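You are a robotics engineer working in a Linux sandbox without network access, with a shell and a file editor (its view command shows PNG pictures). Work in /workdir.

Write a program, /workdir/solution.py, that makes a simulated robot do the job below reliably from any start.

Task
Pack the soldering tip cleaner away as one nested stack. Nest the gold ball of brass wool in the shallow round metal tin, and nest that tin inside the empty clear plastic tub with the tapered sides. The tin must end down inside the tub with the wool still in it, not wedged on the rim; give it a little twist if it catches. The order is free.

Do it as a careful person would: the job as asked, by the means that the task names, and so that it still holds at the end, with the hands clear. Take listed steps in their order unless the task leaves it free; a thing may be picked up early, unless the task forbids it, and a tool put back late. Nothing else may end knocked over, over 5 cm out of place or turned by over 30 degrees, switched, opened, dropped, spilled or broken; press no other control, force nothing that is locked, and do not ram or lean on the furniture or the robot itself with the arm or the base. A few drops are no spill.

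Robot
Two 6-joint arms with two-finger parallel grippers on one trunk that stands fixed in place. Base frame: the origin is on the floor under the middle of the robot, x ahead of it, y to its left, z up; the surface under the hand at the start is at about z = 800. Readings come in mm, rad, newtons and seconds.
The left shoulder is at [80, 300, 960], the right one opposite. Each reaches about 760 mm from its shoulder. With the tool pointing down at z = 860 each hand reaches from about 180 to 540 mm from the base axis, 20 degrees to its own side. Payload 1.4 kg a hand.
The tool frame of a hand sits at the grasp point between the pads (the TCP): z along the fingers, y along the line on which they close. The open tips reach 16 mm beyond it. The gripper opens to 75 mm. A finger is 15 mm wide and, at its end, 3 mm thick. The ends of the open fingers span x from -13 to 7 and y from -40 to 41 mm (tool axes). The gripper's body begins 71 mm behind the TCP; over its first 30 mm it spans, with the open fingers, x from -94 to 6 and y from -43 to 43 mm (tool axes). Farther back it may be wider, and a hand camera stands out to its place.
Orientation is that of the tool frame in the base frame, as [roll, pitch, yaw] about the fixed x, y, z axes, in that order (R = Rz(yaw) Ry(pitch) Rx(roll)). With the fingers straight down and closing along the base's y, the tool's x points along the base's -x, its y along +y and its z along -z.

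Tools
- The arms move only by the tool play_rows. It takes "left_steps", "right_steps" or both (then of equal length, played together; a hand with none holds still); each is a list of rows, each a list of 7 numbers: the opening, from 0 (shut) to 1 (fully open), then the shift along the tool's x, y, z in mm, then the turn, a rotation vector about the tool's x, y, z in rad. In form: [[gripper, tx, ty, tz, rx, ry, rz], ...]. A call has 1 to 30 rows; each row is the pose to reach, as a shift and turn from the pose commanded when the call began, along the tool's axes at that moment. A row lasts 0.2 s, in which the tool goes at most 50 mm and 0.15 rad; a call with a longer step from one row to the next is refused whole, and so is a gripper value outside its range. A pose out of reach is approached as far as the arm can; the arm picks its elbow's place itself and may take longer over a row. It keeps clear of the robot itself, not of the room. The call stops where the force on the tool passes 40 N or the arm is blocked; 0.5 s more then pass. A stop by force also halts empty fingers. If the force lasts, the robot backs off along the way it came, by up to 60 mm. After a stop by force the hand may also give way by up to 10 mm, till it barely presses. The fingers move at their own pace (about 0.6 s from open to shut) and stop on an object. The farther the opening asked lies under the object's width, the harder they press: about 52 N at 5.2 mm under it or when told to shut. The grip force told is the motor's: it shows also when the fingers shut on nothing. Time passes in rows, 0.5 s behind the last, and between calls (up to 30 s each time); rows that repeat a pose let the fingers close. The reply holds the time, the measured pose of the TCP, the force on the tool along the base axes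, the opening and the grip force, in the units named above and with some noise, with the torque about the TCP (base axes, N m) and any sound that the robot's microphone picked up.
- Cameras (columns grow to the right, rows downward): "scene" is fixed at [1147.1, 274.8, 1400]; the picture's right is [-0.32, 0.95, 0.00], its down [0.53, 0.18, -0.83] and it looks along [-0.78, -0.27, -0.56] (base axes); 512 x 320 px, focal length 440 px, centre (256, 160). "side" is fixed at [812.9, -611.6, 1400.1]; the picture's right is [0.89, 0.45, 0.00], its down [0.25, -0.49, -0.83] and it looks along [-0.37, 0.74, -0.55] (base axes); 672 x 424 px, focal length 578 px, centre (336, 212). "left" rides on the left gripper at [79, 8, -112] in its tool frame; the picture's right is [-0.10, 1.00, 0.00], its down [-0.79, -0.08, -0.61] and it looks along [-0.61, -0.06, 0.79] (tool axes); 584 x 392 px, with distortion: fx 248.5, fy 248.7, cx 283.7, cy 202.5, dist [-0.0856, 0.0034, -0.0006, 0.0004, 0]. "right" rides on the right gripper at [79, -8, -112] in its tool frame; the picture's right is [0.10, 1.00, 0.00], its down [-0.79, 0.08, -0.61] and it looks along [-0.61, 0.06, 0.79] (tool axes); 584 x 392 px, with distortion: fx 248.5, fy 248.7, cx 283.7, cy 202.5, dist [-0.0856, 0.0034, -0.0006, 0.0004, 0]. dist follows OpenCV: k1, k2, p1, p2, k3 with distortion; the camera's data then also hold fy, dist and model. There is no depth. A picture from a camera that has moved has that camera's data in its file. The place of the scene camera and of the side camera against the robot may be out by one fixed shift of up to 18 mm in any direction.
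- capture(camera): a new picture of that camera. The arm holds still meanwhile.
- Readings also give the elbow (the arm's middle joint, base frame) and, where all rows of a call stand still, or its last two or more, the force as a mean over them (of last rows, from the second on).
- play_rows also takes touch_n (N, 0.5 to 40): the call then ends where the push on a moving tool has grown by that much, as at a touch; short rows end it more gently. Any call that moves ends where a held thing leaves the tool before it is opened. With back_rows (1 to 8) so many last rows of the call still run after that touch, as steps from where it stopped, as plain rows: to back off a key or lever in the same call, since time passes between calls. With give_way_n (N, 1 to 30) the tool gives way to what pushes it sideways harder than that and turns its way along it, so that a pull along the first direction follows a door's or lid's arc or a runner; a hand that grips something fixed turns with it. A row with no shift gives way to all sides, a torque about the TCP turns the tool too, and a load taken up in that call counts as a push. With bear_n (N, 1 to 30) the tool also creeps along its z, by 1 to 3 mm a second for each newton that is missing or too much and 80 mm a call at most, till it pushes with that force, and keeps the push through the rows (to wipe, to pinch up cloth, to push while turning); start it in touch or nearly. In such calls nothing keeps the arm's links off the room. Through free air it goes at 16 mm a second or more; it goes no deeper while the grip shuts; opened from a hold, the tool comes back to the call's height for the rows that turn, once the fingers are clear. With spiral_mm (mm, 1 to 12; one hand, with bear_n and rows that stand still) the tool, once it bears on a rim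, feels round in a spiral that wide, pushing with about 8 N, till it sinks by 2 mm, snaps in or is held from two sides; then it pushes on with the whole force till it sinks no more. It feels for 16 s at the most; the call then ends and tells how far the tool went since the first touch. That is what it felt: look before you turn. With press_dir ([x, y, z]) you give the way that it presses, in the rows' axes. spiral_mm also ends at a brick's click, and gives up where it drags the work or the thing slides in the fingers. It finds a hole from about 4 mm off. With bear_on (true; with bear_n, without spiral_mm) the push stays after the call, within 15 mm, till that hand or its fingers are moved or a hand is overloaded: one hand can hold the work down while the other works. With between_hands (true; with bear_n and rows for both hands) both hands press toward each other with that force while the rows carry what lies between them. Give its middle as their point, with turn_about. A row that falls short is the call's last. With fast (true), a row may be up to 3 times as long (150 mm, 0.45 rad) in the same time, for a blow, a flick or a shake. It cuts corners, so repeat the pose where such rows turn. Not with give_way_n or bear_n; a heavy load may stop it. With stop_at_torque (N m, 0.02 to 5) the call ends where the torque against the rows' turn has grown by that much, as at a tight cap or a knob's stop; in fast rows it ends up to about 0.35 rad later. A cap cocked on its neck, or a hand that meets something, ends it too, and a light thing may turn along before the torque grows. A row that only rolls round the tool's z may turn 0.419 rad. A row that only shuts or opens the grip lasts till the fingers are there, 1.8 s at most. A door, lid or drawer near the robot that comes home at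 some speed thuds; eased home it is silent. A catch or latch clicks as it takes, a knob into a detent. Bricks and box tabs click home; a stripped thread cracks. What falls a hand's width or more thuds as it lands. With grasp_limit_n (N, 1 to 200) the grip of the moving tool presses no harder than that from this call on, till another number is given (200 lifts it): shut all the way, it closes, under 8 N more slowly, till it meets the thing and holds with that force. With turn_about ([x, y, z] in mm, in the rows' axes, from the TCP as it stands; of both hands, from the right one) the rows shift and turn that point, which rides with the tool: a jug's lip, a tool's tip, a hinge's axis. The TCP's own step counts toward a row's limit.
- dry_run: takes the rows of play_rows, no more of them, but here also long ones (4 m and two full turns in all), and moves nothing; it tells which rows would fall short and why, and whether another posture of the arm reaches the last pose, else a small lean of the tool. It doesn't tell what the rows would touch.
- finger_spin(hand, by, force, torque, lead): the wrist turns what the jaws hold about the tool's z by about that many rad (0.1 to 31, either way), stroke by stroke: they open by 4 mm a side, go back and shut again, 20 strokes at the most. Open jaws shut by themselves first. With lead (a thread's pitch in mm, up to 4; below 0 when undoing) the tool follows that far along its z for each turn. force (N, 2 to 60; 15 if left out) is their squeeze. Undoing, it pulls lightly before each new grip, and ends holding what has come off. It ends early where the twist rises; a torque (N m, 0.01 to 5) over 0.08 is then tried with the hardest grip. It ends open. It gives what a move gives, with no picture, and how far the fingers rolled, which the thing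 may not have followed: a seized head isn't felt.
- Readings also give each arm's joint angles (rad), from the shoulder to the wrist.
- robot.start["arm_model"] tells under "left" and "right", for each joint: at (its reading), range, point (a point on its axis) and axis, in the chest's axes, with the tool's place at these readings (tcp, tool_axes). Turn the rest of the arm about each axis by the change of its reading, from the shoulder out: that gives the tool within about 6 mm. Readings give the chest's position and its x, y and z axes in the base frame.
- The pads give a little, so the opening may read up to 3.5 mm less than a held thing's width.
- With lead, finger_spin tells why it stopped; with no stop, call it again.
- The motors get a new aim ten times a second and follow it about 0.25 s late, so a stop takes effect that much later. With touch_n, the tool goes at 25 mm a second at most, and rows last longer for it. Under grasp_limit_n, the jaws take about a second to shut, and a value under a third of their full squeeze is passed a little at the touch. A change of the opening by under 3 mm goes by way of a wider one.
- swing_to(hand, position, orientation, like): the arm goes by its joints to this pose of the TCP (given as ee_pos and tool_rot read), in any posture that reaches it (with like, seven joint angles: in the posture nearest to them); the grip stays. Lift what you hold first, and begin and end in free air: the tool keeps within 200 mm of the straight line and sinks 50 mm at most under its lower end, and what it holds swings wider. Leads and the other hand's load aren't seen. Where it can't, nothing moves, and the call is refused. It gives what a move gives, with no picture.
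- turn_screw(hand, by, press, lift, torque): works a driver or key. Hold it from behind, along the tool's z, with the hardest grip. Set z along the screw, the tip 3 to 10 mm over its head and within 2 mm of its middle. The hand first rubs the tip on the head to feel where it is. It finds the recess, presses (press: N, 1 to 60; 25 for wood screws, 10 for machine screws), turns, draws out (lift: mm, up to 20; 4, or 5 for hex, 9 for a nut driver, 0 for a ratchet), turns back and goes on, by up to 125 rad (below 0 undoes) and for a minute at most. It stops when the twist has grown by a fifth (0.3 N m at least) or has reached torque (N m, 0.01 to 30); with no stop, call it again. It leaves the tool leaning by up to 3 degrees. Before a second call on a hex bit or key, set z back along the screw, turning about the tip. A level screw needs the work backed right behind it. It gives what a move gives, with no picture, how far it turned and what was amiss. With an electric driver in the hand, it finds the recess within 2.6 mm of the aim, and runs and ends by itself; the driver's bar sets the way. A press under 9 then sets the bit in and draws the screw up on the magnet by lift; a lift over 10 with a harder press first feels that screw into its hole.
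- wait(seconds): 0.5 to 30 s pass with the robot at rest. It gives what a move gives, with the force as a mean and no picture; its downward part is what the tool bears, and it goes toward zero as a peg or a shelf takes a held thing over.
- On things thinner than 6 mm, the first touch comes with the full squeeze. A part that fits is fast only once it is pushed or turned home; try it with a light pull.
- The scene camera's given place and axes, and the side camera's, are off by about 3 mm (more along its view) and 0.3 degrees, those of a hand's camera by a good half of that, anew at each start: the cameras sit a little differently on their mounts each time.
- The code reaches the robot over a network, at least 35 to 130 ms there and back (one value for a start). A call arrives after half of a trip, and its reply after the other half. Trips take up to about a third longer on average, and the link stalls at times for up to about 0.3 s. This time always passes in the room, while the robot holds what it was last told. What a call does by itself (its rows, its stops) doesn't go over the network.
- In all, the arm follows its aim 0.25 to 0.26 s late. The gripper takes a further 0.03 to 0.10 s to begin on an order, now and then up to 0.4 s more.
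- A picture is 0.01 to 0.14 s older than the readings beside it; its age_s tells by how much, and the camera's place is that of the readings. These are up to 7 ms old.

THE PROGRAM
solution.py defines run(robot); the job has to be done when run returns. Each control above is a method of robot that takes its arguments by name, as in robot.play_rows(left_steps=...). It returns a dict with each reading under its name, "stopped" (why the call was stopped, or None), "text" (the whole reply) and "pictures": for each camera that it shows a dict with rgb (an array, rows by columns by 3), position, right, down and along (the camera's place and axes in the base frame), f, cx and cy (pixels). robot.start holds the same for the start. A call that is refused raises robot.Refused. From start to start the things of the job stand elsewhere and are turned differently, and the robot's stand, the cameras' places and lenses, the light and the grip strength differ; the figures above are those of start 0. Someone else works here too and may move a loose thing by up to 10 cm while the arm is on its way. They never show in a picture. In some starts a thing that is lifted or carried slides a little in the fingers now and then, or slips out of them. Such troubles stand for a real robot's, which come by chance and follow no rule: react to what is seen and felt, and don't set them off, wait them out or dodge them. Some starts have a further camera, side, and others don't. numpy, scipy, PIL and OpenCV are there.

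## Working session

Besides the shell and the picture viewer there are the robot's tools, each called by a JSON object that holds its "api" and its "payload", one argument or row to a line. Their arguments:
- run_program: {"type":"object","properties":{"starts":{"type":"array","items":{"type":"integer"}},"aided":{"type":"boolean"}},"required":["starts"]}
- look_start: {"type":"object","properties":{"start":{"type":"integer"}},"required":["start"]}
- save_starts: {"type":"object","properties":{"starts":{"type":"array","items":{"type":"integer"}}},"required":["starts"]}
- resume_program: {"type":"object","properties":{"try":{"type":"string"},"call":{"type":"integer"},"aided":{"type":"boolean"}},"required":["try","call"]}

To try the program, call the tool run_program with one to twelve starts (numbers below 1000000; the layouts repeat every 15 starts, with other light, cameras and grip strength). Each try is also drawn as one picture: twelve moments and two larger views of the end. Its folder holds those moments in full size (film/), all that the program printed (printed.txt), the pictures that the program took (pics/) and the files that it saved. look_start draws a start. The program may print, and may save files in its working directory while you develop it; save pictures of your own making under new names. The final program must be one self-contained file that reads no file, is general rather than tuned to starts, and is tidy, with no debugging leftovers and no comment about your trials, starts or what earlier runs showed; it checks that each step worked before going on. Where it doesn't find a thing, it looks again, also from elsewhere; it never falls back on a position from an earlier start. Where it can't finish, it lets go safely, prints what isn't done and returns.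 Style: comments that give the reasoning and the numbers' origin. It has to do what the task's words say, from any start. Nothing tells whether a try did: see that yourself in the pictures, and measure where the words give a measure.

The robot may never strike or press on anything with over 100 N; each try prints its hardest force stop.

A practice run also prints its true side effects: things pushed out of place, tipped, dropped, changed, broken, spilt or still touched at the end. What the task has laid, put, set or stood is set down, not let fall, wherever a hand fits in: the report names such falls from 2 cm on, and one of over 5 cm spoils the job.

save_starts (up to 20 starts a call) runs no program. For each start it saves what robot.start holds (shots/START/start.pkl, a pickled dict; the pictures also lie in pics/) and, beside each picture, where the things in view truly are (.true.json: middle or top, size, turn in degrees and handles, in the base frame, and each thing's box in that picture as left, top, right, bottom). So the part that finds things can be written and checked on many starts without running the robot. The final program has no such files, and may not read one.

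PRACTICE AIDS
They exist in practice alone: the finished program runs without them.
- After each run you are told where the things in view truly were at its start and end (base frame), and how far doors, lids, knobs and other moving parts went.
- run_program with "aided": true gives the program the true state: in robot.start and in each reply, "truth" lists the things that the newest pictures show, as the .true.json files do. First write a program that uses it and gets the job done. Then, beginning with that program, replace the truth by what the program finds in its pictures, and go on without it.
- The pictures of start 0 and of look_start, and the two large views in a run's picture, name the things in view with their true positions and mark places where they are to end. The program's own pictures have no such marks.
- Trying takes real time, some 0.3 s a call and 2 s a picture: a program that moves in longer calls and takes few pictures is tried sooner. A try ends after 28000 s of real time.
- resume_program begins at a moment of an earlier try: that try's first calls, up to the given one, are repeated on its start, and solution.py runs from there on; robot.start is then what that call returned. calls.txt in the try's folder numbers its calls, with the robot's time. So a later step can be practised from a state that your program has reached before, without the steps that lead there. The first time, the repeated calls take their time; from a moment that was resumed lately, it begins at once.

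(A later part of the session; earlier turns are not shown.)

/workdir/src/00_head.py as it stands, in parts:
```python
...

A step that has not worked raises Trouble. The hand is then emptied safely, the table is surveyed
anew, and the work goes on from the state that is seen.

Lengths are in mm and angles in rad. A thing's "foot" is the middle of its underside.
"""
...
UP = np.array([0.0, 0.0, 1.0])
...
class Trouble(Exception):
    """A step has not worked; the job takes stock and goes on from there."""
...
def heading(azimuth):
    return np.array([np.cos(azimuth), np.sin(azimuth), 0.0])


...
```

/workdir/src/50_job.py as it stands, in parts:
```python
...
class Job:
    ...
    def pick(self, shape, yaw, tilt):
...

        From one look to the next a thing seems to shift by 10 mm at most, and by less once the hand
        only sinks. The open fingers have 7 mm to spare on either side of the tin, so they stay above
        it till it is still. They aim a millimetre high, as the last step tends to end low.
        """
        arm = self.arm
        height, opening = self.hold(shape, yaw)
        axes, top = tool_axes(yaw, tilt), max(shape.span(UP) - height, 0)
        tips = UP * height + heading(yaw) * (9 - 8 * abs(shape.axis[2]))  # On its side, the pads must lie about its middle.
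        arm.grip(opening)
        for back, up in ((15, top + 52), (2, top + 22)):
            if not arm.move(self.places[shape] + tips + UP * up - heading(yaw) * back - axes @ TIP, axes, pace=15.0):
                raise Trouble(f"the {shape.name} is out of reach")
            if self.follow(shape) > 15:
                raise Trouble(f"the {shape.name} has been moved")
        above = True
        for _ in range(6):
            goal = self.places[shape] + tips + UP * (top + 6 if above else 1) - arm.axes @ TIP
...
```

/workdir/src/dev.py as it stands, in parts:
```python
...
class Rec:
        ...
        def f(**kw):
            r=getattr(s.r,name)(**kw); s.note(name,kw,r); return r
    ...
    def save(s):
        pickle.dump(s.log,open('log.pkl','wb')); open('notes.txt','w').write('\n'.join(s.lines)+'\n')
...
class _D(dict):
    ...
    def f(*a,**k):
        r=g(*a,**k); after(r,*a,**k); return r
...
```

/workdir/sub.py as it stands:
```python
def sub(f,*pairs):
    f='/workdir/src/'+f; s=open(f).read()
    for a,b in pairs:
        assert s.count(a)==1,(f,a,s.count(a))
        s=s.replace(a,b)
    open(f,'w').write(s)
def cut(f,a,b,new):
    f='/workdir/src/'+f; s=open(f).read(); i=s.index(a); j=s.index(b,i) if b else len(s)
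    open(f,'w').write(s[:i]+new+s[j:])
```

```bash
cd /workdir && cat src/35_find.py src/37_stray.py
```

```text
def ramp(value, zero, one):
    return np.clip((value - zero) / (one - zero), 0, 1)


def tints(view):
    """Three maps from 0 to 1: BRASS (curls), GOLD (the wool's smooth side) and GREY.

    Brass has a hue of 0.6 on a scale from red (0) to yellow (1), the table's wood under 0.4. Only
    curls change in brightness every way, by 0.1 to 0.3 of it a pixel; smooth things by 0.02.
    """
    if "tints" not in view.cache:
        by_x, by_y = (image[..., 0] for image in slopes(view, 0.7))
        xx, yy, xy = (cv2.GaussianBlur(image, (0, 0), 2.0) for image in (by_x * by_x, by_y * by_y, by_x * by_y))
        speckle = np.sqrt(np.maximum(0, (xx + yy) / 2 - np.sqrt((xx - yy) ** 2 / 4 + xy * xy)))
        red, green, blue = np.moveaxis(cv2.GaussianBlur(view.rgb.astype(np.float32), (0, 0), 1.5), 2, 0)
        colour = (red - blue) / (red + 2)
        hue = (green - blue) / np.maximum(red - blue, 1)
        brass = ramp(speckle, 0.05, 0.12) * ramp(colour, 0.2, 0.35) * ramp(hue, 0.35, 0.5) * ramp(hue, 0.95, 0.8)
        gold = ramp(speckle, 0.16, 0.08) * ramp(colour, 0.4, 0.5) * ramp(hue, 0.45, 0.53) * ramp(hue, 0.8, 0.72)
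        view.cache["tints"] = np.dstack([brass, gold, ramp(np.abs(colour), 0.42, 0.25)]).astype(np.float32)
    return view.cache["tints"]


def tint_share(view, points, tint, unseen=0.0):
    """Mean tint of each set of points (sets, n, 3); what is short of a third in sight counts as `unseen`."""
    pixels = view.project(points)
    seen = sample(view.free, pixels)[..., 0]
    short = np.maximum(0, seen.shape[1] / 3 - seen.sum(1))
    return (np.sum(sample(tints(view), pixels)[..., tint] * seen, 1) + unseen * short) / (seen.sum(1) + short)


def disc(radius, across=7):
    spots = grid(np.linspace(-1, 1, across), np.linspace(-1, 1, across), [0])
    return spots[np.sum(spots * spots, 1) <= 1] * radius


def likeness(view, shape, feet, unseen=0.0):
    """From 0.3 to 1: how well the colour inside the outline suits the thing."""
    radius, height = shape.patch
    return 0.3 + 0.7 * tint_share(view, feet[:, None] + disc(radius) + UP * height, shape.tint, unseen)


def outline_score(view, shape, feet, axes, blur, dense):
    """Mean evidence of the outline, and how much of that is for edges of one direction only.

    With under 60% of the outline in sight, both fall off.
    """
    worth, shares, seen, normals = evidence(view, shape, feet, axes, blur, dense)
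    worth *= shares * seen / np.maximum(np.sum(shares * seen, 1, keepdims=True), 0.6)
    return worth.sum(1), np.abs(np.sum(worth * (normals[..., 0] + 1j * normals[..., 1]) ** 2, 1))


def search(views, shape, middle, span):
    """The likeliest place of a thing on the table within `span` of `middle`: score and foot.

    The grid's 2.5 mm are two pixels from 300 mm off; the views may disagree by one step of it.
    Edges are weighed only where over a third of the colour is right, to save time.
    """
    xs, ys = (np.arange(m - s, m + s, 2.5) for m, s in zip(middle, span))
    feet = grid(xs, ys, middle[2:])
    like = np.mean([in_lots(lambda lot: likeness(view, shape, lot), feet) for view in views], 0)
    likely = np.flatnonzero(like > 0.55)
    edges = np.zeros((len(views), len(xs), len(ys)), np.float32)
    for view, chart in zip(views, edges):
        chart.flat[likely] = in_lots(lambda lot: outline_score(view, shape, lot, UP, 1.2, 3)[0], feet[likely])
    score = np.mean([cv2.dilate(chart, np.ones((3, 3))) for chart in edges], 0).ravel() * like
    return score.max(), feet[score.argmax()]


def wool_seated(view, shape, foot):
    """Whether the wool lies level in the tin; stuck aslant it stands 15 mm higher or more.

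    Then the sight lines that pass 11 mm over the far half of a seated wool end in wool too.
    """
    away = np.arctan2(*(foot - view.place)[1::-1])
    sectors = np.array([[heading(away + angle) for angle in np.linspace(a, a + 1.0, 9)] for a in (-1.5, -0.5, 0.5)])
    above = tint_share(view, foot + 20 * sectors + UP * (shape.patch[1] + 11), shape.tint).max()
    return above < 0.65 and likeness(view, shape, foot[None])[0] > 0.6


def bareness(views, feet):
    """How plain the table is within an open hand's 55 mm of each foot: the colour's largest departure, negated."""
    odd = []
    for view in views:
        pixels = view.project(feet[:, None] + disc(55, across=28))
        colours = sample(view.logarithm(0.3), pixels)
        departure = np.linalg.norm(colours - np.median(colours, 1, keepdims=True), axis=2)
        seen = sample(view.free, pixels)[..., 0] > 0.9
        odd.append(np.where(seen.mean(1) > 0.8, np.percentile(departure * seen, 98, axis=1), np.inf))
    return -np.min(odd, 0)


# ----------------------------------------------------------------------------------- fallen things

class Fallen(Shape):
    """The wool or the tin after a fall: any way up, and so against any background.

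    Its foot is the point under its middle that is level with its lowest one.
    """

    # Bands of the surface as (radii, heights, facing, look), facing being 1 on top, 0 on the wall and
    # -1 below. The look weighs brass, gold, an even sheen and anything at all, as in an empty tin.
    SKINS = {TIN: [((2, 22), (25, 25), 1, (0.7, 0, 0, 0.7)), ((29.5, 29.5), (6, 19), 0, (0, 0, 1, 0)),
                   ((2, 23), (0, 0), -1, (0, 0, 1, 0))],
             WOOL: [((2, 19), (26, 26), 1, (1, 0, 0, 0)), ((25, 22), (19, 24), 0, (1, 0, 0, 0)),
                    ((23.8, 24.8), (3, 14), 0, (0, 1, 0, 0)), ((2, 19), (0, 0), -1, (0, 1, 0, 0))]}
    # Axes about 25 degrees apart, and 15 for a thing on its side.
    WAYS = np.array([heading(2 * np.pi * k / count) * np.sin(tilt) + UP * np.cos(tilt)
                     for tilt, count in zip(np.radians([0, 22, 45, 90, 135, 158, 180]), (1, 7, 13, 24, 13, 7, 1))
                     for k in range(count)])

    def __init__(self, shape):
        edges = [(*edge[:4], edge[4] if edge[3] < 0 else None) for edge in shape.edges]
        super().__init__("fallen " + shape.name, shape.radius, shape.height, None, None, 0.16, edges)
        self.kind = shape
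        self.widths = shape.height - 6, np.hypot(2 * shape.radius, shape.height) + 2

    def likeness(self, view, feet, axes):
        """From 0.3 to about 1: how well the side that faces the camera looks as it should.

        Bare metal mirrors any colour, but evenly along a straight line: there the logarithm
        bends by under 0.1, on clutter by over 0.3.
        """
        to_camera = unit(view.place - feet)
        rise = np.sum(to_camera * axes, 1)
        near = unit(to_camera - axes * rise[:, None])
        basis = np.stack([near, np.cross(axes, near), axes], 1)
        total = weight = 0.0
        for radii, heights, facing, look in self.SKINS[self.kind]:
            lines = [heading(angle) * radius + UP * height for angle in np.linspace(-1, 1, 5) * (2.5 if facing else 0.9)
                     for radius, height in np.linspace(*zip(radii, heights), 4)]
            pixels = view.project(feet[:, None] + np.array(lines) @ basis).reshape(-1, 5, 4, 2)
            bend = np.abs(np.diff(sample(view.logarithm(0.8), pixels), 2, axis=2)).max(3).sum(2)
            suits = sample(tints(view), pixels)[..., :2].mean(2) @ look[:2] + ramp(bend, 0.33, 0.08) * look[2] + look[3]
            seen = sample(view.free, pixels)[..., 0].min(2)
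            area = np.maximum(0, rise * facing) if facing else np.sqrt(np.maximum(0, 1 - rise * rise))
            total, weight = total + area * np.sum(suits * seen, 1), weight + area * np.maximum(seen.sum(1), 2)
        return 0.3 + 0.7 * total / weight

    def score(self, views, middles, axes, blur, dense):
        """Like that of a standing thing, but straight clutter, with edges of one direction, gets little.

        Lying aslant or off the table is rarer, and must show a little more plainly.
        """
        feet = middles - axes * self.height / 2
        total, one_way = np.swapaxes([outline_score(view, self, feet, axes, blur, dense) for view in views], 0, 1)
        gap = np.abs(middles[:, 2] - GROUND - half_span(self, axes[:, 2]))
        aslant = np.minimum(np.abs(axes[:, 2]), apart(axes, 0))
        return (np.mean(np.sqrt(np.maximum(0, total ** 2 - one_way ** 2)), 0)
                * np.mean([self.likeness(view, feet, axes) for view in views], 0)
                * (1 - 0.15 * ramp(gap, 3, 9)) * (1 - 0.15 * ramp(aslant, 0.03, 0.25)))

    def find(self, views, spots):
        """Score, middle and axis of the best pose, sought from these spots in ever finer random steps."""
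        def score(middles, axes, blur, dense):
            return in_lots(lambda *lot: self.score(views, *lot, blur, dense), middles, axes)

        spot, way = np.nonzero(spots[:, None, 2] - half_span(self, self.WAYS[:, 2]) > GROUND - 6)
        if not len(spot):
            return 0.0, None, None
        best = np.argsort(-score(spots[spot], self.WAYS[way], 2.2, 1))[:300]
        middles, axes, random = spots[spot[best]], self.WAYS[way[best]], np.random.default_rng(0)
        for spread, blur in ((3.0, 1.7), (2.0, 1.7), (1.5, 1.2), (1.0, 1.2), (0.7, 1.2), (0.5, 1.2)):
            steps = random.normal(size=(len(axes), 40, 6)) * spread * (np.arange(40) > 0)[:, None]
            middles, axes = middles[:, None] + steps[..., :3], unit(axes[:, None] + steps[..., 3:] / self.radius)
            scores = score(middles.reshape(-1, 3), axes.reshape(-1, 3), blur, 3).reshape(len(axes), -1)
            best = np.argsort(-scores.max(1))[:len(axes) // 2 + 2]
            middles, axes = middles[best, scores.argmax(1)[best]], axes[best, scores.argmax(1)[best]]
        return scores.max(), middles[0], axes[0]

    def spot(self, view, guess, reach):
        """Its foot near the guess, lying as before; so much being known, a lower score will do.

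        Without the signs of its edges one view tells its distance poorly, so that is held near the
        guess. Seen from its top the wool is all curls, without a sharp edge, and their colour decides.
        """
        if self.axis[2] > 0.99 and guess[2] < GROUND + 8:
            return self.kind.spot(view, guess, reach)
        middle = guess + UP * self.span(UP) / 2
        sight = unit(middle - view.place)
        if self.kind is WOOL and self.axis @ sight < -0.8:
            side, steps = unit(np.cross(sight, UP)), np.arange(-reach, reach + 1)
            plane = np.array([side, np.cross(side, sight), sight])
            shifts = grid(steps, steps, [0]) @ plane
            share = tint_share(view, middle + self.axis * 6 + shifts[:, None] + disc(27, across=15) @ plane, BRASS)
            return guess + shifts[share.argmax()] if share.max() > 0.2 else None  # 0.3 in the hand's shadow.
        end, axis, _ = fit(view, self, middle - self.axis * self.height / 2, self.axis, reach, depth=2.5)
        found = end + axis * self.height / 2
        return guess + found - middle if self.score([view], found[None], axis[None], 1.2, 3)[0] > 0.1 else None


def changed_spots(before, after, near):
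    """Points over the table at which the fixed camera sees a change, give or take the 25 mm that it may be out.

    Grain and soft shadows change a colour's logarithm by under 0.2, a thing that comes or goes by far more.
    Thin seams are left out: they come from an arm that is not quite back where it was. As it may be
    hidden or out of the picture, the ground within 60 mm of `near` counts as changed too.
    """
    same = np.abs(after.logarithm(1.5) - before.logarithm(1.5)).max(2) < 0.2
    same = cv2.morphologyEx(same.astype(np.uint8), cv2.MORPH_CLOSE, np.ones((5, 5)))
    nearness = 1 / (1 + cv2.distanceTransform(same, cv2.DIST_L2, 3))
    spots = grid(np.arange(280, 800, 5.0), np.arange(-380, 380, 5.0), GROUND + np.arange(13, 70, 8))
    changed = in_lots(lambda lot: sample(nearness, after.project(lot)[:, None]).ravel(), spots)
    changed = changed * after.focal[0] / np.linalg.norm(spots - after.place, axis=1) > 1 / 27
    return spots[changed if near is None else changed | (apart(spots, near) < 60)]
```

```bash
cd /workdir && cat src/40_arm.py src/45_load.py; cat mk.sh
```

```text
# -------------------------------------------------------------------------------------------- arms

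OPEN = 75.0


class Arm:
    """One arm: kinematics, moves that allow for the joints' friction, and its camera.

    `aim` holds the commanded joint angles, `way` the sense in which each joint last turned and `attitude`
    the read axes last asked for. Poses are true ones, as the mount has them, unless they are called read.
    """

    BASE, SHOULDER, ELBOW, WRIST = range(4)
    # How far each joint's command must lead it to overcome its friction; taken on the low side,
    # as a step that falls short does less harm than one that overshoots.
    BAND = np.array([1.9, 13.0, 8.0, 4.5, 3.0, 4.0]) * 1e-3
    # In free air the hand sticks for 10 mm of command at most, and trails its command by up to 25.
    # The arm gives by 0.3 N a millimetre, so these limits press with under 10 N.
    STALL, PRESS = 14.0, 36.0

    def __init__(self, robot, side):
        self.robot, self.side, self.reply = robot, side, robot.start
        model = robot.start["arm_model"][side]
        self.used = [i for i, (low, high) in enumerate(model["range"]) if high > low]
        chest = np.array(robot.start["chest position"], float)
        self.home = np.array(model["at"])[self.used]
        self.limits = np.array(model["range"])[self.used]
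        self.limits[self.ELBOW, 0] = 0.3  # Keeps the elbow from passing through straight,
        self.limits[self.SHOULDER, 0] = -0.67  # and the upper arm from leaning back onto the trunk.
        self.points = np.array(model["point"])[self.used] + chest
        self.hinges = unit(np.array(model["axis"])[self.used])
        self.model_tcp = np.array(model["tcp"]) + chest
        self.model_axes = Rotation.from_matrix(np.array(model["tool_axes"]).T).as_matrix()
        self.aim, self.way = self.joints(), np.zeros(6)
        self.opening, self.attitude = 1.0, self.read_axes
        self.mount = Mount(self.read_axes)
        self.rest = self.tcp
        self.base = self.points[0] * FLAT

    @property
    def read_tcp(self):
        return np.array(self.reply[self.side + "_ee_pos"], float)

    @property
    def read_axes(self):
        return Rotation.from_euler("xyz", self.reply[self.side + "_tool_rot"]).as_matrix()

    @property
    def tcp(self):
        return self.mount.true_pose(self.read_tcp, self.read_axes)[0]

    @property
    def axes(self):
        return self.mount.true_pose(self.read_tcp, self.read_axes)[1]

    @property
    def width(self):
        return self.reply[self.side + "_gripper_width"]

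    def azimuth(self, point):
        return np.arctan2(*(point - self.base)[1::-1])

    def forward(self, q):
        """Read TCP, tool axes and Jacobian at these joint angles."""
        rot, shift, hinges, points = np.eye(3), np.zeros(3), [], []
        for point, hinge, angle in zip(self.points, self.hinges, q - self.home):
            points.append(rot @ point + shift)
            hinges.append(rot @ hinge)
            rot = rot @ turn(hinge * angle)
            shift = points[-1] - rot @ point
        tcp = rot @ self.model_tcp + shift
        return tcp, rot @ self.model_axes, np.c_[np.cross(hinges, tcp - np.array(points)), hinges].T

    def inverse(self, tcp, axes, q):
        """Joint angles for a read pose, sought from q by damped Newton steps, and whether they reach it."""
        weight = np.array([1, 1, 1, 200, 200, 200.0])  # A turn counts by the hand's length.
        for _ in range(40):
            p, rot, jac = self.forward(q)
            miss = np.r_[tcp - p, turn_vector(axes @ rot.T)] * weight
            if np.abs(miss).max() < 0.01:
                return q, True
            jac = jac * weight[:, None]
            step = np.linalg.solve(jac.T @ jac + 4 * np.eye(6), jac.T @ miss)
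            q = np.clip(q + step * min(1, 0.4 / np.abs(step).max()), *self.limits.T)
        return q, False

    def joints(self):
        """The joint angles that give the read pose, which is finer than the joints' own readings."""
        read = np.array(self.reply[self.side + "_joint angles"])[self.used]
        return self.inverse(self.read_tcp, self.read_axes, read)[0]

    def follow(self, path):
        """Plays joint-space waypoints, and tells whether all. A joint that turns back is led across its dead band."""
        q, aims = self.joints(), [self.aim]
        lead = self.aim - q
        for goal in path:
            way = np.where(np.abs(goal - q) > 0.0005, np.sign(goal - q), self.way)
            lead = np.where(way != self.way, way * self.BAND, lead)
            q, self.way = goal, way
            step = q + lead - aims[-1]
            shift, swing = np.linalg.norm((self.forward(q)[2] @ step).reshape(2, 3), axis=1)
            # Within a row's 50 mm and 0.15 rad; a joint that turns faster leaves the hand swaying.
            parts = int(max(shift / 45, swing / 0.13, np.abs(step).max() / 0.1)) + 1
            aims += list(np.linspace(aims[-1], q + lead, parts + 1)[1:])
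        return all(self.play(aims[first:first + 29]) for first in range(1, len(aims), 29))

    def play(self, aims):
        """One call, with a row for each set of joint angles and one more to come to rest; False if cut short."""
        base, base_axes, _ = self.forward(self.aim)
        rows = [[float(v) for v in (self.opening, *base_axes.T @ (tcp - base), *turn_vector(base_axes.T @ axes))]
                for tcp, axes, _ in map(self.forward, aims + aims[-1:])]
        self.reply = self.robot.play_rows(**{self.side + "_steps": rows})
        self.aim, short = aims[-1], "out of reach" in self.reply["text"]
        if short or self.reply["stopped"]:  # The command then stands where the arm has got to.
            self.aim, self.way = self.joints(), np.zeros(6)
        if self.reply["stopped"]:
            raise Trouble(f"the {self.side} arm was stopped: {self.reply['stopped']}")
        return not short

    def move(self, tcp, axes, pace=25.0):
        """Straight to a pose at `pace` mm a row; False if the way leaves the arm's reach."""
        start, start_axes = self.tcp, self.axes
        q = first = self.joints()
        swing = turn_vector(axes @ start_axes.T)
        count = int(max(np.linalg.norm(tcp - start) / pace, np.linalg.norm(swing) / 0.09)) + 1
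        path = []
        for share in np.arange(1, count + 1) / count:
            pose = self.mount.read_pose(start + (tcp - start) * share, turn(swing * share) @ start_axes)
            q, reached = self.inverse(*pose, q)
            if not reached:
                break
            path.append(q)
            self.attitude = pose[1]
        if not path or not self.follow(path):
            return False
        q = self.joints()  # A joint that has turned by more than its band now rests at that band's edge.
        self.aim = np.where(np.abs(q - first) > 0.02, q + self.way * self.BAND, self.aim)
        return len(path) == count

    def nudge(self, shift, rising=False):
        """Shifts the TCP a little; far out by base, shoulder and wrist alone, the shoulder going one way only.

        Near full stretch a millimetre through the elbow needs a large counter-turn of the
        shoulder, whose dead band then throws the hand up or down by a centimetre. A turn of base
        or wrist that is worth under a millimetre is left out: it would only make them hunt.
        """
        q, joints = self.joints(), [self.BASE, self.SHOULDER, self.WRIST]
        goal, reached = self.inverse(self.read_tcp + shift, self.attitude, q)
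        step = goal - q
        if not reached or apart(self.read_tcp, self.base) > 430:
            step = np.zeros(6)
            for _ in range(3):
                p, _, jac = self.forward(q + step)
                step[joints] += np.linalg.solve(jac[:3, joints], self.read_tcp + shift - p)
            step = np.clip(q + step, *self.limits.T) - q
            step[self.SHOULDER] *= (step[self.SHOULDER] * jac[2, self.SHOULDER] > 0) == rising
        step[self.BASE] *= abs(step[self.BASE]) > 0.0012
        step[self.WRIST] *= abs(step[self.WRIST]) > 0.005
        count = int(np.linalg.norm(shift) / 8) + 1
        if step.any():
            self.follow([q + step * (k + 1) / count for k in range(count)])

    def lift(self, height):
        """Straight up till the TCP is at this height."""
        for _ in range(4):
            if self.tcp[2] < height - 2:
                self.nudge(UP * (height - self.tcp[2]), rising=True)

    def sink(self, goal, within=1.2):
        """Down to the goal in short steps, centring on the way; False if the hand is held up.

        The force reading is too coarse for so light a touch, so a touch is told by the hand no
        longer following. Once level with the goal, it has four more steps to centre itself.
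        """
        level = stalled = 0
        for _ in range(60):
            tcp = self.tcp
            miss = goal - tcp
            if level or miss[2] > -1.0:
                level += 1
                if apart(goal, tcp) < within or level > 4:
                    return True
            if stalled > self.STALL or self.read_tcp[2] - self.forward(self.aim)[0][2] > self.PRESS:
                break
            down = 0.0 if level else np.clip(-miss[2] / 2.5, 2.0, 5.0)
            self.nudge(np.clip(0.8 * miss * FLAT, -2.5, 2.5) - UP * down)
            stalled = stalled + down if tcp[2] - self.tcp[2] < 1.0 else 0
        return False

    def grip(self, width, force=None):
        """Sets the opening; three rows give the fingers their 0.6 s."""
        self.opening = float(np.clip(width / OPEN, 0, 1))
        options = {} if force is None else {"grasp_limit_n": force}
        self.reply = self.robot.play_rows(**{self.side + "_steps": [[self.opening] + [0.0] * 6] * 3}, **options)

    def look(self):
        view = View(self.robot.capture(camera=self.side)["pictures"][self.side], self.read_tcp, self.read_axes)
        view.carry(self.tcp, self.axes)
        view.hide_hand(self.tcp, self.axes, self.width)
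        return view


class Load:
    """A thing in the fingers, and where it sits in them."""

    SLIDE = 25  # How far a slide is sought, in pixels: the whole length of the grip.

    def __init__(self, arm, shape, foot, origin):
        self.arm, self.shape, self.origin = arm, shape, origin
        self.tool, self.width = arm.axes, arm.width
        self.yaw = np.arctan2(-self.tool[0, 1], self.tool[1, 1])
        self.offset, self.axis = self.tool.T @ (foot - arm.tcp), self.tool.T @ UP
        self.pixel = self.patch = None

    @property
    def foot(self):
        return self.arm.tcp + self.arm.axes @ self.offset

    def held(self):
        """The fingers are still told to shut, so they close in as soon as the thing has gone."""
        return abs(self.arm.width - self.width) < 3

    def check(self):
        if not self.held():
            raise Trouble(f"the {self.shape.name} has slipped out of the fingers")

    def face(self, view):
        """The wool's upper front edge in the picture: its pixel, and the pixels to a millimetre downward."""
        point = self.foot + UP * (self.shape.height - 5) + unit((view.place - self.foot) * FLAT) * 22
        pixel = view.project(point)
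        return np.round(pixel).astype(int), view.project(point - UP) - pixel

    def measure(self, view, foot, reach, depth):
        """Fits the seat to the outline, and keeps the face's look to tell later slides by."""
        arm = self.arm
        foot, axis, _ = fit(view, self.shape, foot, arm.axes @ self.axis, reach=reach, depth=depth)
        self.offset, self.axis = arm.axes.T @ (foot - arm.tcp), arm.axes.T @ axis
        self.pixel = self.face(view)[0]
        self.patch = view.patch(self.pixel, 30, 11)

    def look(self):
        """Gives a view with the load masked out, and measures the seat again if the load has slid.

        The outline is not fitted anew each time: over a vessel, that one's rim would draw it astray.
        """
        arm = self.arm
        view = arm.look()
        self.check()
        if self.patch is not None:
            around = view.patch(self.pixel, 30 + self.SLIDE, 11 + self.SLIDE)
            _, worth, _, corner = cv2.minMaxLoc(cv2.matchTemplate(around, self.patch, cv2.TM_CCOEFF_NORMED))
            down = self.face(view)[1]
            slide = (np.array(corner) - self.SLIDE) @ down / (down @ down)
            if worth < 0.45:  # Changing glints alone leave a correlation of two thirds.
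                self.measure(view, self.foot, 10.0, 0.5)
            elif abs(slide) > 1:
                self.measure(view, self.foot - UP * slide, 2.0, 0.5)
        view.hide_thing(self.shape, self.foot, arm.axes @ self.axis)
        return view

    def sink(self, foot, within):
        return self.arm.sink(foot - self.arm.axes @ self.offset, within)

    def pitch(self, angle):
        """Turns a fallen thing about its middle, its top going outward; it gets a new foot by that."""
        arm, thing = self.arm, self.shape
        middle = self.offset + self.tool.T @ UP * thing.span(UP) / 2
        axes = arm.axes @ turn([0.0, angle, 0.0])
        arm.move(arm.tcp + (arm.axes - axes) @ middle, axes)
        thing.axis, self.tool = arm.axes @ self.tool.T @ thing.axis, arm.axes
        self.offset = middle - self.tool.T @ UP * thing.span(UP) / 2

    def twist(self, angle):
        """Turns the load about its own upright axis."""
        axes = turn(UP * angle) @ self.arm.axes
        self.arm.move(self.foot - axes @ self.offset, axes)
#!/bin/bash
cd /workdir; cat src/[0-9]*.py > solution.py; for a in "$@"; do cat src/$a.py >> solution.py; done; python3 -c "import ast;ast.parse(open('solution.py').read())"
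```

```bash
cd /workdir && for s in 60 63; do echo == $s; grep -v "match\|search\|aimed\|mount\|sunk\|fit" runs/049_start$s/notes.txt | cut -c1-200 | head -40; done
```

```text
== 60
21 STOCK ['wool', 'tin', 'tub']
32 TROUBLE pick the wool has been moved ool689,-123,813/0 tin630,0,812/0 tub642,123,824/0
54 STOCK ['wool', 'tin', 'tub']
81 PICKED wool right tilt 48 skew -0.0 tips up 13.1 fwd 0.3 lat 0.2 w 50.7 ool689,-123,813/0 tin630,0,812/0 tub642,123,824/0
104 RELEASED ool629,-1,817/0 tin630,0,812/0 tub642,123,824/0
106 seated True ool629,-1,817/0 tin630,0,812/0 tub642,123,824/0
135 PICKED full left tilt 47 skew 0.0 tips up 13.2 fwd -2.4 lat -0.5 w 59.2 ool630,0,817/0 tin631,1,812/0 tub642,123,824/0
159 RELEASED ool639,125,821/0 tin639,125,816/0 tub642,123,824/0
161 seated True ool639,125,821/0 tin639,125,816/0 tub642,123,824/0
166 END ool639,125,821/0 tin639,125,816/0 tub642,123,824/0
== 63
9 STOCK ['wool', 'tin', 'tub']
28 TROUBLE pick the wool has been moved ool557,71,813/0 tin620,-50,812/0 tub608,-173,824/0
50 STOCK ['wool', 'tin', 'tub']
67 TROUBLE pick the wool has been moved ool557,71,813/0 tin620,-50,812/0 tub608,-173,824/0
78 STOCK ['wool', 'tin', 'tub']
123 PICKED wool right tilt 45 skew 0.4 tips up 6.4 fwd -9.9 lat 4.2 w 49.3 ool556,71,813/0 tin620,-50,812/0 tub608,-173,824/0
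191 RELEASED ool625,-52,817/0 tin624,-52,812/0 tub608,-173,824/0
193 seated True ool625,-52,817/0 tin624,-52,812/0 tub608,-173,824/0
218 PICKED full right tilt 44 skew 0.4 tips up 13.1 fwd 0.6 lat 1.5 w 57.5 ool627,-53,817/0 tin627,-53,813/0 tub608,-173,824/0
242 RELEASED ool607,-174,821/0 tin606,-175,816/0 tub608,-174,824/0
244 seated True ool607,-174,821/0 tin606,-175,816/0 tub608,-174,824/0
249 END ool607,-174,821/0 tin606,-175,816/0 tub608,-174,824/0
```

```bash
cd /workdir && cat src/dev.py; cut -c1-190 runs/049_start63/notes.txt | head -70
```

```text
import pickle, sys as _sys
class Rec:
    """dev only: records calls, readings and truth"""
    def __init__(s, robot):
        s.r=robot; s.start=robot.start; s.Refused=robot.Refused; s.log=[]; s.th={}; s.lines=[]; s.note('start',{},robot.start)
    def note(s,name,kw,r):
        t=r.get('truth') or []
        if isinstance(t,dict): t=t['things']
        for x in t: s.th[x['name']]=x
        if name=='start': r={k:v for k,v in r.items() if k!='pictures'}
        s.log.append(dict(name=name,kw=kw,tag=_where(),reply={k:v for k,v in r.items() if k!='truth'},truth={k:dict(v) for k,v in s.th.items() if k in _N}))
    def __getattr__(s,name):
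        def f(**kw):
            r=getattr(s.r,name)(**kw); s.note(name,kw,r); return r
        return f
    def T(s,n): return np.array(s.th[_N['wtu'.index(n)]]['centre'],float)
    def ts(s): return ' '.join(f"{n[-3:]}{'%d,%d,%d'%tuple(s.th[n]['centre'])}/{s.th[n]['tilt']}" for n in _N if n in s.th)
    def say(s,*a): s.lines.append(' '.join(str(x) for x in (len(s.log)-1,*a)))
    def save(s):
        pickle.dump(s.log,open('log.pkl','wb')); open('notes.txt','w').write('\n'.join(s.lines)+'\n')
_N=('brass wool','tip cleaner tin','plastic tub')
def _where():
    f=_sys._getframe(1)
    while f:
        if f.f_code.co_name in('survey','examine','seek','turn_over','locate','pick','aim','lower_into','release','set_down','recover','park','work','unwedge','let_go','mend'): return f.f_code.co_name
        f=f.f_back
    return ''
class _D(dict):
    def __missing__(s,k): return s[TIN if k.radius==30 else WOOL]+('' if s is KEY else '*')
KEY=_D(zip((TIN,TUB,WOOL,FULL,STACK),'tuwtu')); NM=_D(zip(KEY,'tin tub wool full stack'.split()))
def _err(sh,f):
    k=KEY[sh]
    return (f-R.T(k)-{'w':-13,'t':-12.4,'u':-23.6}[k]*UP).round(1) if _N['wtu'.index(k)] in R.th else f.round()
def _wrap(o,name,after):
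    g=o[name] if isinstance(o,dict) else getattr(o,name)
    def f(*a,**k):
        r=g(*a,**k); after(r,*a,**k); return r
    o.__setitem__(name,f) if isinstance(o,dict) else setattr(o,name,f)
def _looked(v,s):
    v.entry=R.log[-1]; v.entry.update(view=dict(place=v.place.copy(),axes=v.axes.copy()),tcp=s.tcp,tool=s.axes,width=s.width,error=s.mount.error)
def _cal(r,m,views,**k):
    R.say('mount',np.degrees(m.error).round(1))
    for v in views:
        tool=v.axes@v.seat[1].T; v.entry.update(view=dict(place=v.place.copy(),axes=v.axes.copy()),tool=tool,tcp=v.place-tool@v.seat[0])
def _seat(s):
    d=s.arm.tcp+s.arm.axes@TIP-s.foot; return 'tips up %.1f fwd %.1f lat %.1f w %.1f'%(d[2],d@unit(s.arm.axes[:,2]*FLAT),d@s.arm.axes[:,1],s.arm.width)
_wrap(Arm,'look',_looked); _wrap(Mount,'calibrate',_cal)
_wrap(globals(),'fit',lambda r,v,sh,*a,**k:R.say('   fit',_where(),NM[sh],*((_err(sh,r[0]),np.degrees(r[1][:2]).round(1),round(r[2],2),round(float(likeness(v,sh,r[0][None],1.0)[0]),2)) if sh.patch else (_pose(sh,r[0]+r[1]*sh.height/2,r[1]),'%.2f'%sh.score([v],(r[0]+r[1]*sh.height/2)[None],r[1][None],1.2,3)[0]))))
def _pose(sh,m,a): return '%s tilt %.0f az %.0f'%((m-R.T(KEY[sh])).round() if _N['wtu'.index(KEY[sh])] in R.th else m.round(),np.degrees(np.arccos(a[2])),np.degrees(np.arctan2(a[1],a[0])))
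_wrap(Fallen,'find',lambda r,s,v,sp:R.say('FIND',_where(),NM[s],len(sp),'%.2f'%r[0],r[1] is not None and _pose(s,*r[1:])))
_wrap(Load,'pitch',lambda r,s,a:R.say('PITCH %.0f'%np.degrees(a),_pose(s.shape,s.foot+UP*s.shape.span(UP)/2,s.shape.axis),R.ts()))
_wrap(globals(),'search',lambda r,vs,sh,*a:R.say('  search',len(vs),NM[sh],round(r[0],2),_err(sh,r[1])))
_wrap(globals(),'wool_seated',lambda r,*a:R.say('seated',r,R.ts()))
_wrap(Job,'pick',lambda r,s,sh,yaw,tilt:R.say('PICKED',NM[sh],s.arm.side,'tilt',round(np.degrees(tilt)),'skew %.1f'%(yaw-s.arm.azimuth(s.arm.tcp)),_seat(s.load),R.ts()))
_wrap(Job,'aim',lambda r,s,*a:R.say('aimed',_seat(s.load),R.ts()))
_wrap(Load,'sink',lambda r,s,foot,within:R.say('sunk',r,(s.foot-foot).round(1),R.ts()))
_wrap(Job,'release',lambda r,s,*a:R.say('RELEASED',R.ts()))
_wrap(Job,'take_stock',lambda r,s:R.say('STOCK',[NM[k] for k in s.places]))
_wrap(Job,'set_down',lambda r,s,*a:R.say('SET DOWN',R.ts()))
_mt=cv2.matchTemplate
def _match(*a):
    m=_mt(*a); _,w,_,c=cv2.minMaxLoc(m); R.say('   match %.2f'%w,np.array(c)-25); return m
cv2.matchTemplate=_match
def _trouble(s,*a): Exception.__init__(s,*a); R.say('TROUBLE',_where(),a[0][:90],R.ts()); print('T:',a[0][:70])
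Trouble.__init__=_trouble
ATTEMPTS=10
_run=run
def run(robot):
    global R
    R=Rec(robot)
    try: _run(R)
    finally: R.say('END',R.ts()); R.save()
9 mount [ 2.3 -0.   0.7]
9   search 4 wool 0.27 [ 4. -7.  3.]
9   search 4 tin 0.29 [ 5.  -7.5  3.4]
9   search 4 tub 0.24 [ 7.  -7.   2.6]
9   search 4 full 0.12 [ 10.  125.    3.4]
9   search 4 stack 0.08 [ 64.5 470.5   2.6]
9 STOCK ['wool', 'tin', 'tub']
21 mount [-1.2 -1.9 -1.6]
23    fit locate tin [ 0.9 -1.4  7.6] [-0.9  0.1] 0.36 1.0
25    fit locate wool [ 6.  -1.   2.2] [-0.6 -0.1] 0.33 0.99
28    fit pick wool [69.1 20.1  5. ] [0.2 0.2] 0.07 0.3
28   search 1 wool 0.15 [ 7.5 -0.   2.2]
28    fit pick wool [1.2 2.5 9.8] [-0.8 -0.7] 0.27 0.83
28 TROUBLE pick the wool has been moved ool557,71,813/0 tin620,-50,812/0 tub608,-173,824/0
38 mount [-1.2 -1.2 -1.5]
38   search 4 wool 0.11 [-7.  4.  3.]
38   search 4 tin 0.27 [-2.5  2.5  3.4]
38   search 4 tub 0.1 [-145.5  263.     2.6]
38   search 4 full 0.09 [-62.5 120.    3.4]
38   search 4 stack 0.06 [-58.  255.5   2.6]
50 mount [2.8 0.  0.5]
50   search 4 wool 0.21 [ 8. -6.  3.]
50   search 4 tin 0.3 [10.  -7.5  3.4]
50   search 4 tub 0.21 [12.  -4.5  2.6]
50   search 4 full 0.11 [-52.5 120.    3.4]
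50   search 4 stack 0.08 [ 69.5 470.5   2.6]
50 STOCK ['wool', 'tin', 'tub']
52    fit locate tin [ 4.2 -5.6  4.5] [-0.4  0.2] 0.37 1.0
54    fit locate wool [ 25.5   6.7 -13.4] [-0.5 -0.8] 0.2 0.99
57    fit pick wool [20.9  3.3 -8.5] [-0.9  0.3] 0.2 0.98
59    fit pick wool [15.2  0.2 -2.1] [-1.5  0.6] 0.21 0.97
67    fit pick wool [ 28.2   8.  -10. ] [-1.5 -0.3] 0.23 0.99
67 TROUBLE pick the wool has been moved ool557,71,813/0 tin620,-50,812/0 tub608,-173,824/0
78 mount [2.7 0.4 0.3]
78   search 4 wool 0.22 [ -2. -21.   3.]
78   search 4 tin 0.26 [ -2.5 -15.    3.4]
78   search 4 tub 0.26 [ 2.  -9.5  2.6]
78   search 4 full 0.1 [-60.  107.5   3.4]
78   search 4 stack 0.07 [ 49.5 433.    2.6]
78 STOCK ['wool', 'tin', 'tub']
80    fit locate tin [ 3.3 -6.7  2.7] [0.1 0.8] 0.36 1.0
82    fit locate wool [ 8.5 -4.3  0.7] [-0.4 -0.4] 0.2 0.99
85    fit pick wool [16.6  1.7  0. ] [-1.1 -0.4] 0.27 0.99
87    fit pick wool [14.4  4.3 -0.9] [-0.4 -0.4] 0.27 0.98
92    fit pick wool [ 9.1 -2.   4.8] [-0.4  0.5] 0.27 0.96
99    fit pick wool [14.4  1.2  0.6] [-1.   0.1] 0.25 1.0
103    fit pick wool [15.   1.9  0.4] [-1.1  0.8] 0.28 1.0
117    fit pick wool [11.  -2.2  2.4] [-1.   0.3] 0.32 0.93
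122    fit pick wool [11.3 -0.1  1. ] [ 0.3 -0.2] 0.33 0.92
123 PICKED wool right tilt 45 skew 0.4 tips up 6.4 fwd -9.9 lat 4.2 w 49.3 ool556,71,813/0 tin620,-50,812/0 tub608,-173,824/0
124    fit work wool [13.1  1.6  0.4] [-1.8 -0.4] 0.32 0.94
128    match 0.77 [0 0]
128    fit aim tin [10.2 -5.7  4.3] [-1.5 -0.7] 0.3 1.0
132 sunk True [1.7 1.4 0. ] ool619,-52,848/1 tin620,-50,812/0 tub608,-173,824/0
133    match 0.75 [0 0]
133    fit aim tin [10.8 -5.1  3.5] [-1.4 -0. ] 0.29 1.0
134 sunk True [-0.9  0.4 -0.3] ool617,-53,847/0 tin620,-50,812/0 tub608,-173,824/0
134 aimed tips up 6.8 fwd -11.9 lat 4.1 w 49.3 ool617,-53,847/0 tin620,-50,812/0 tub608,-173,824/0
145 sunk False [1.6 1.1 3.5] ool620,-52,838/1 tin620,-50,812/0 tub608,-173,824/0
149    match 0.51 [0 1]
149    fit aim tin [ 9.3 -3.4  3. ] [-1.1 -0. ] 0.32 1.0
153 sunk True [-1.7 -0.5 -0.4] ool614,-56,847/4 tin620,-50,812/0 tub608,-173,824/0
154    match 0.51 [0 1]
154    fit aim tin [10.4 -4.1  3.2] [-1.9 -0.5] 0.27 1.0
155 sunk True [-0.2  0.2  0. ] ool616,-55,848/3 tin620,-50,812/0 tub608,-173,824/0
155 aimed tips up 7.3 fwd -11.6 lat 4.1 w 49.3 ool616,-55,848/3 tin620,-50,812/0 tub608,-173,824/0
164 sunk False [1.6 0.6 4.1] ool618,-55,838/4 tin620,-50,812/0 tub608,-173,824/0
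168    match 0.61 [0 1]
168    fit aim tin [ 9.4 -3.   3.1] [-1.1 -0.2] 0.32 1.0
173 sunk True [ 0.1  0.8 -2.1] ool620,-51,845/2 tin620,-50,812/0 tub608,-173,824/0
```

```bash
cd /workdir && cut -c1-190 runs/049_start60/notes.txt | head -32; ls runs/049_start63/ runs/049_start63/pics | head -60
```

```text
9 mount [ 2.   2.6 -4.3]
9   search 4 wool 0.31 [12. -5.  3.]
9   search 4 tin 0.23 [10.  -7.5  3.4]
9   search 4 tub 0.15 [  5.5 -13.    2.6]
9   search 4 full 0.09 [   7.5 -120.     3.4]
9   search 4 stack 0.04 [ -17.  -260.5    2.6]
21 mount [-1.5  0.7  0.7]
21   search 4 wool 0.26 [4.5 7.5 3. ]
21   search 4 tin 0.23 [7.5 2.5 3.4]
21   search 4 tub 0.19 [10.5  2.   2.6]
21   search 4 full 0.12 [ 167.5 -140.     3.4]
21   search 4 stack 0.05 [ 135.5 -243.     2.6]
21 STOCK ['wool', 'tin', 'tub']
27    fit locate tin [10.2  4.4  5.7] [-1.3  0.7] 0.4 0.96
29    fit locate wool [11.9 -0.1  1.8] [-0.  -0.2] 0.35 0.92
32    fit pick wool [-33.5  -4.7   8. ] [0.2 0.4] 0.13 0.74
32   search 1 wool 0.31 [15.9  2.9  1.8]
32    fit pick wool [10.7  3.4  3.7] [-0.7  0.7] 0.34 0.99
32 TROUBLE pick the wool has been moved ool689,-123,813/0 tin630,0,812/0 tub642,123,824/0
42 mount [ 1.7  2.7 -3.8]
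42   search 4 wool 0.3 [21. -2.  3.]
42   search 4 tin 0.25 [12.5  0.   3.4]
42   search 4 tub 0.15 [10.5 -0.5  2.6]
42   search 4 full 0.1 [  82.5 -125.     3.4]
42   search 4 stack 0.07 [  50.5 -265.5    2.6]
54 mount [-1.5  0.7  0.7]
54   search 4 wool 0.27 [11. -2.  3.]
54   search 4 tin 0.24 [10.   0.   3.4]
54   search 4 tub 0.16 [13.  -0.5  2.6]
54   search 4 full 0.1 [112.5 -87.5   3.4]
54   search 4 stack 0.06 [  38.  -233.     2.6]
54 STOCK ['wool', 'tin', 'tub']
runs/049_start63/:
calls.txt
film
film.png
log.pkl
notes.txt
pics
printed.txt
solution.py

runs/049_start63/pics:
000_left.json
000_left.png
000_right.json
000_right.png
000_scene.json
000_scene.png
000_side.json
000_side.png
003_right.json
003_right.png
006_right.json
006_right.png
008_right.json
008_right.png
010_right.json
010_right.png
018_left.json
018_left.png
020_left.json
020_left.png
023_left.json
023_left.png
025_left.json
025_left.png
028_left.json
028_left.png
030_left.json
030_left.png
033_left.json
033_left.png
038_left.json
038_left.png
041_left.json
041_left.png
043_left.json
043_left.png
045_left.json
045_left.png
053_right.json
053_right.png
055_right.json
055_right.png
058_right.json
058_right.png
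060_right.json
060_right.png
063_right.json
063_right.png
065_right.json
```

```bash
cd /workdir && python3 -c "
from PIL import Image
import glob
fs=sorted(glob.glob('runs/049_start63/pics/*_right.png'))
print([f.split('/')[-1][:3] for f in fs])
sel=[f for f in fs if f.split('/')[-1][:3] in ('055','060','068','083','093','123')]
ims=[Image.open(f) for f in sel]
W,H=ims[0].size
o=Image.new('RGB',(W*3,H*2))
for i,m in enumerate(ims): o.paste(m,(W*(i%3),H*(i//3)))
o.save('/tmp/a.png')
"
```

```text
['000', '003', '006', '008', '010', '053', '055', '058', '060', '063', '065', '069', '071', '080', '086', '089', '091', '093', '096', '098', '101', '104', '109', '117', '121', '137', '142', '145', '150', '155', '173', '178', '193', '200', '220', '223', '225', '228', '230', '238', '246', '248', '253', '259', '275']
```

View /tmp/a.png

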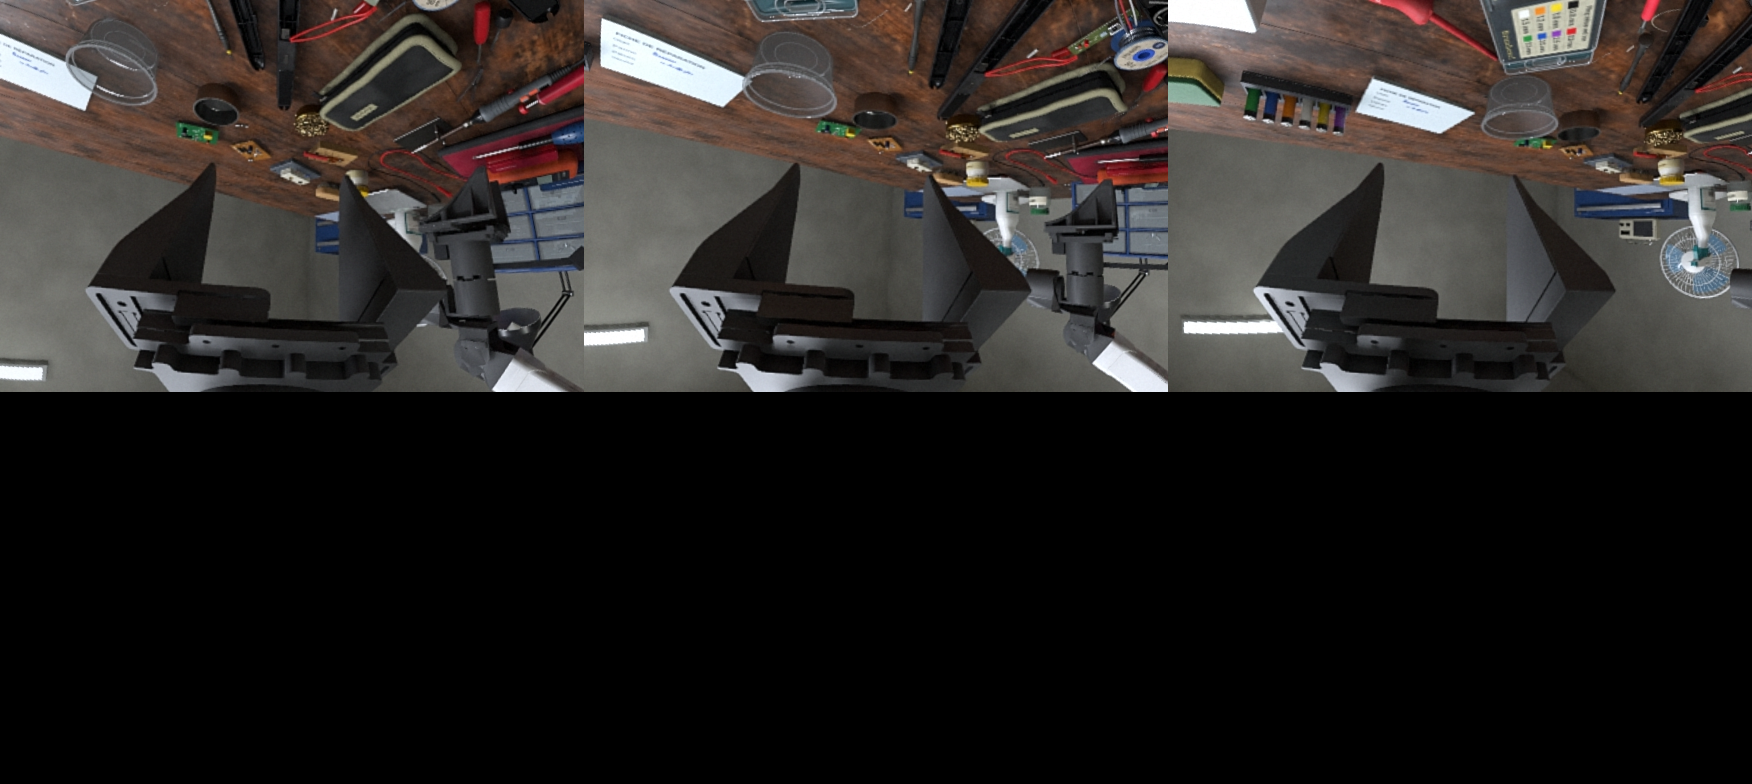

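```bash
cd /workdir && python3 - <<'E'
from sub import *
sub('src/50_job.py',
("""        tips = UP * height + heading(yaw) * (9 - 8 * abs(shape.axis[2]))  # On its side, the pads must lie about its middle.
""","""        # The pads lie behind the fingertips; a thing on its side needs them about its middle, or it rolls out.
        tips = UP * height + heading(yaw) * (9 - 8 * abs(shape.axis[2]))
"""))
sub('src/00_head.py',
("""A step that has not worked raises Trouble. The hand is then emptied safely, the table is surveyed
anew, and the work goes on from the state that is seen.
""","""A step that has not worked raises Trouble. The hand is then emptied safely, the table is surveyed
anew, and the work goes on from the state that is seen. A thing that has fallen is sought where the
fixed camera sees a change, looked at from close by, and stood upright again.
"""))
E
./mk.sh; awk 'length>120{print FILENAME": "FNR": "length}' solution.py; python3 -m pyflakes solution.py 2>&1 | head; grep -n -i "trial\|start [0-9]\|earlier\|debug\|truth\|open(" solution.py; wc solution.py; python3 - <<'E'
import ast,re
src=open('/workdir/solution.py').read()
t=ast.parse(src)
for n in ast.walk(t):
    if isinstance(n,(ast.FunctionDef,ast.ClassDef)) and len(re.findall(r'\b'+n.name+r'\b',src))<2: print('unused',n.name)
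    if isinstance(n,ast.Assign):
        for x in ast.walk(n.targets[0]):
            nm=getattr(x,'id',None) or getattr(x,'attr',None)
            if nm and len(re.findall(r'\b'+nm+r'\b',src))<2: print('unused var',nm)
E
```

```text
solution.py: 1153: 124
python3.13: No module named pyflakes
 1488 10109 75448 solution.pyTraceback (most recent call last):
  File "<stdin>", line 2, in <module>
  File "/workdir/sub.py", line 2, in sub
    f='/workdir/src/'+f; s=open(f).read()
                           ~~~~^^^
FileNotFoundError: [Errno 2] No such file or directory: '/workdir/src/src/50_job.py'
```

```bash
cd /workdir && python3 - <<'E'
from sub import *
sub('50_job.py',
("""        tips = UP * height + heading(yaw) * (9 - 8 * abs(shape.axis[2]))  # On its side, the pads must lie about its middle.
""","""        # The pads lie behind the fingertips, and must be about the middle of a thing on its side.
        tips = UP * height + heading(yaw) * (9 - 8 * abs(shape.axis[2]))
"""))
sub('00_head.py',
("""A step that has not worked raises Trouble. The hand is then emptied safely, the table is surveyed
anew, and the work goes on from the state that is seen.
""","""A step that has not worked raises Trouble. The hand is then emptied safely, the table is surveyed
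anew, and the work goes on from the state that is seen. A thing that has fallen is sought where the
fixed camera sees a change, looked at from close by, and stood upright again.
"""))
E
./mk.sh; awk 'length>120{print FILENAME": "FNR": "length}' solution.py; grep -n -i "trial\|start [0-9]\|earlier\|debug\|truth\|open(" solution.py; md5sum solution.py; cp solution.py final_A.py
```

```text
eedc64b1170205539f8bf945432fcfaa  solution.py
```

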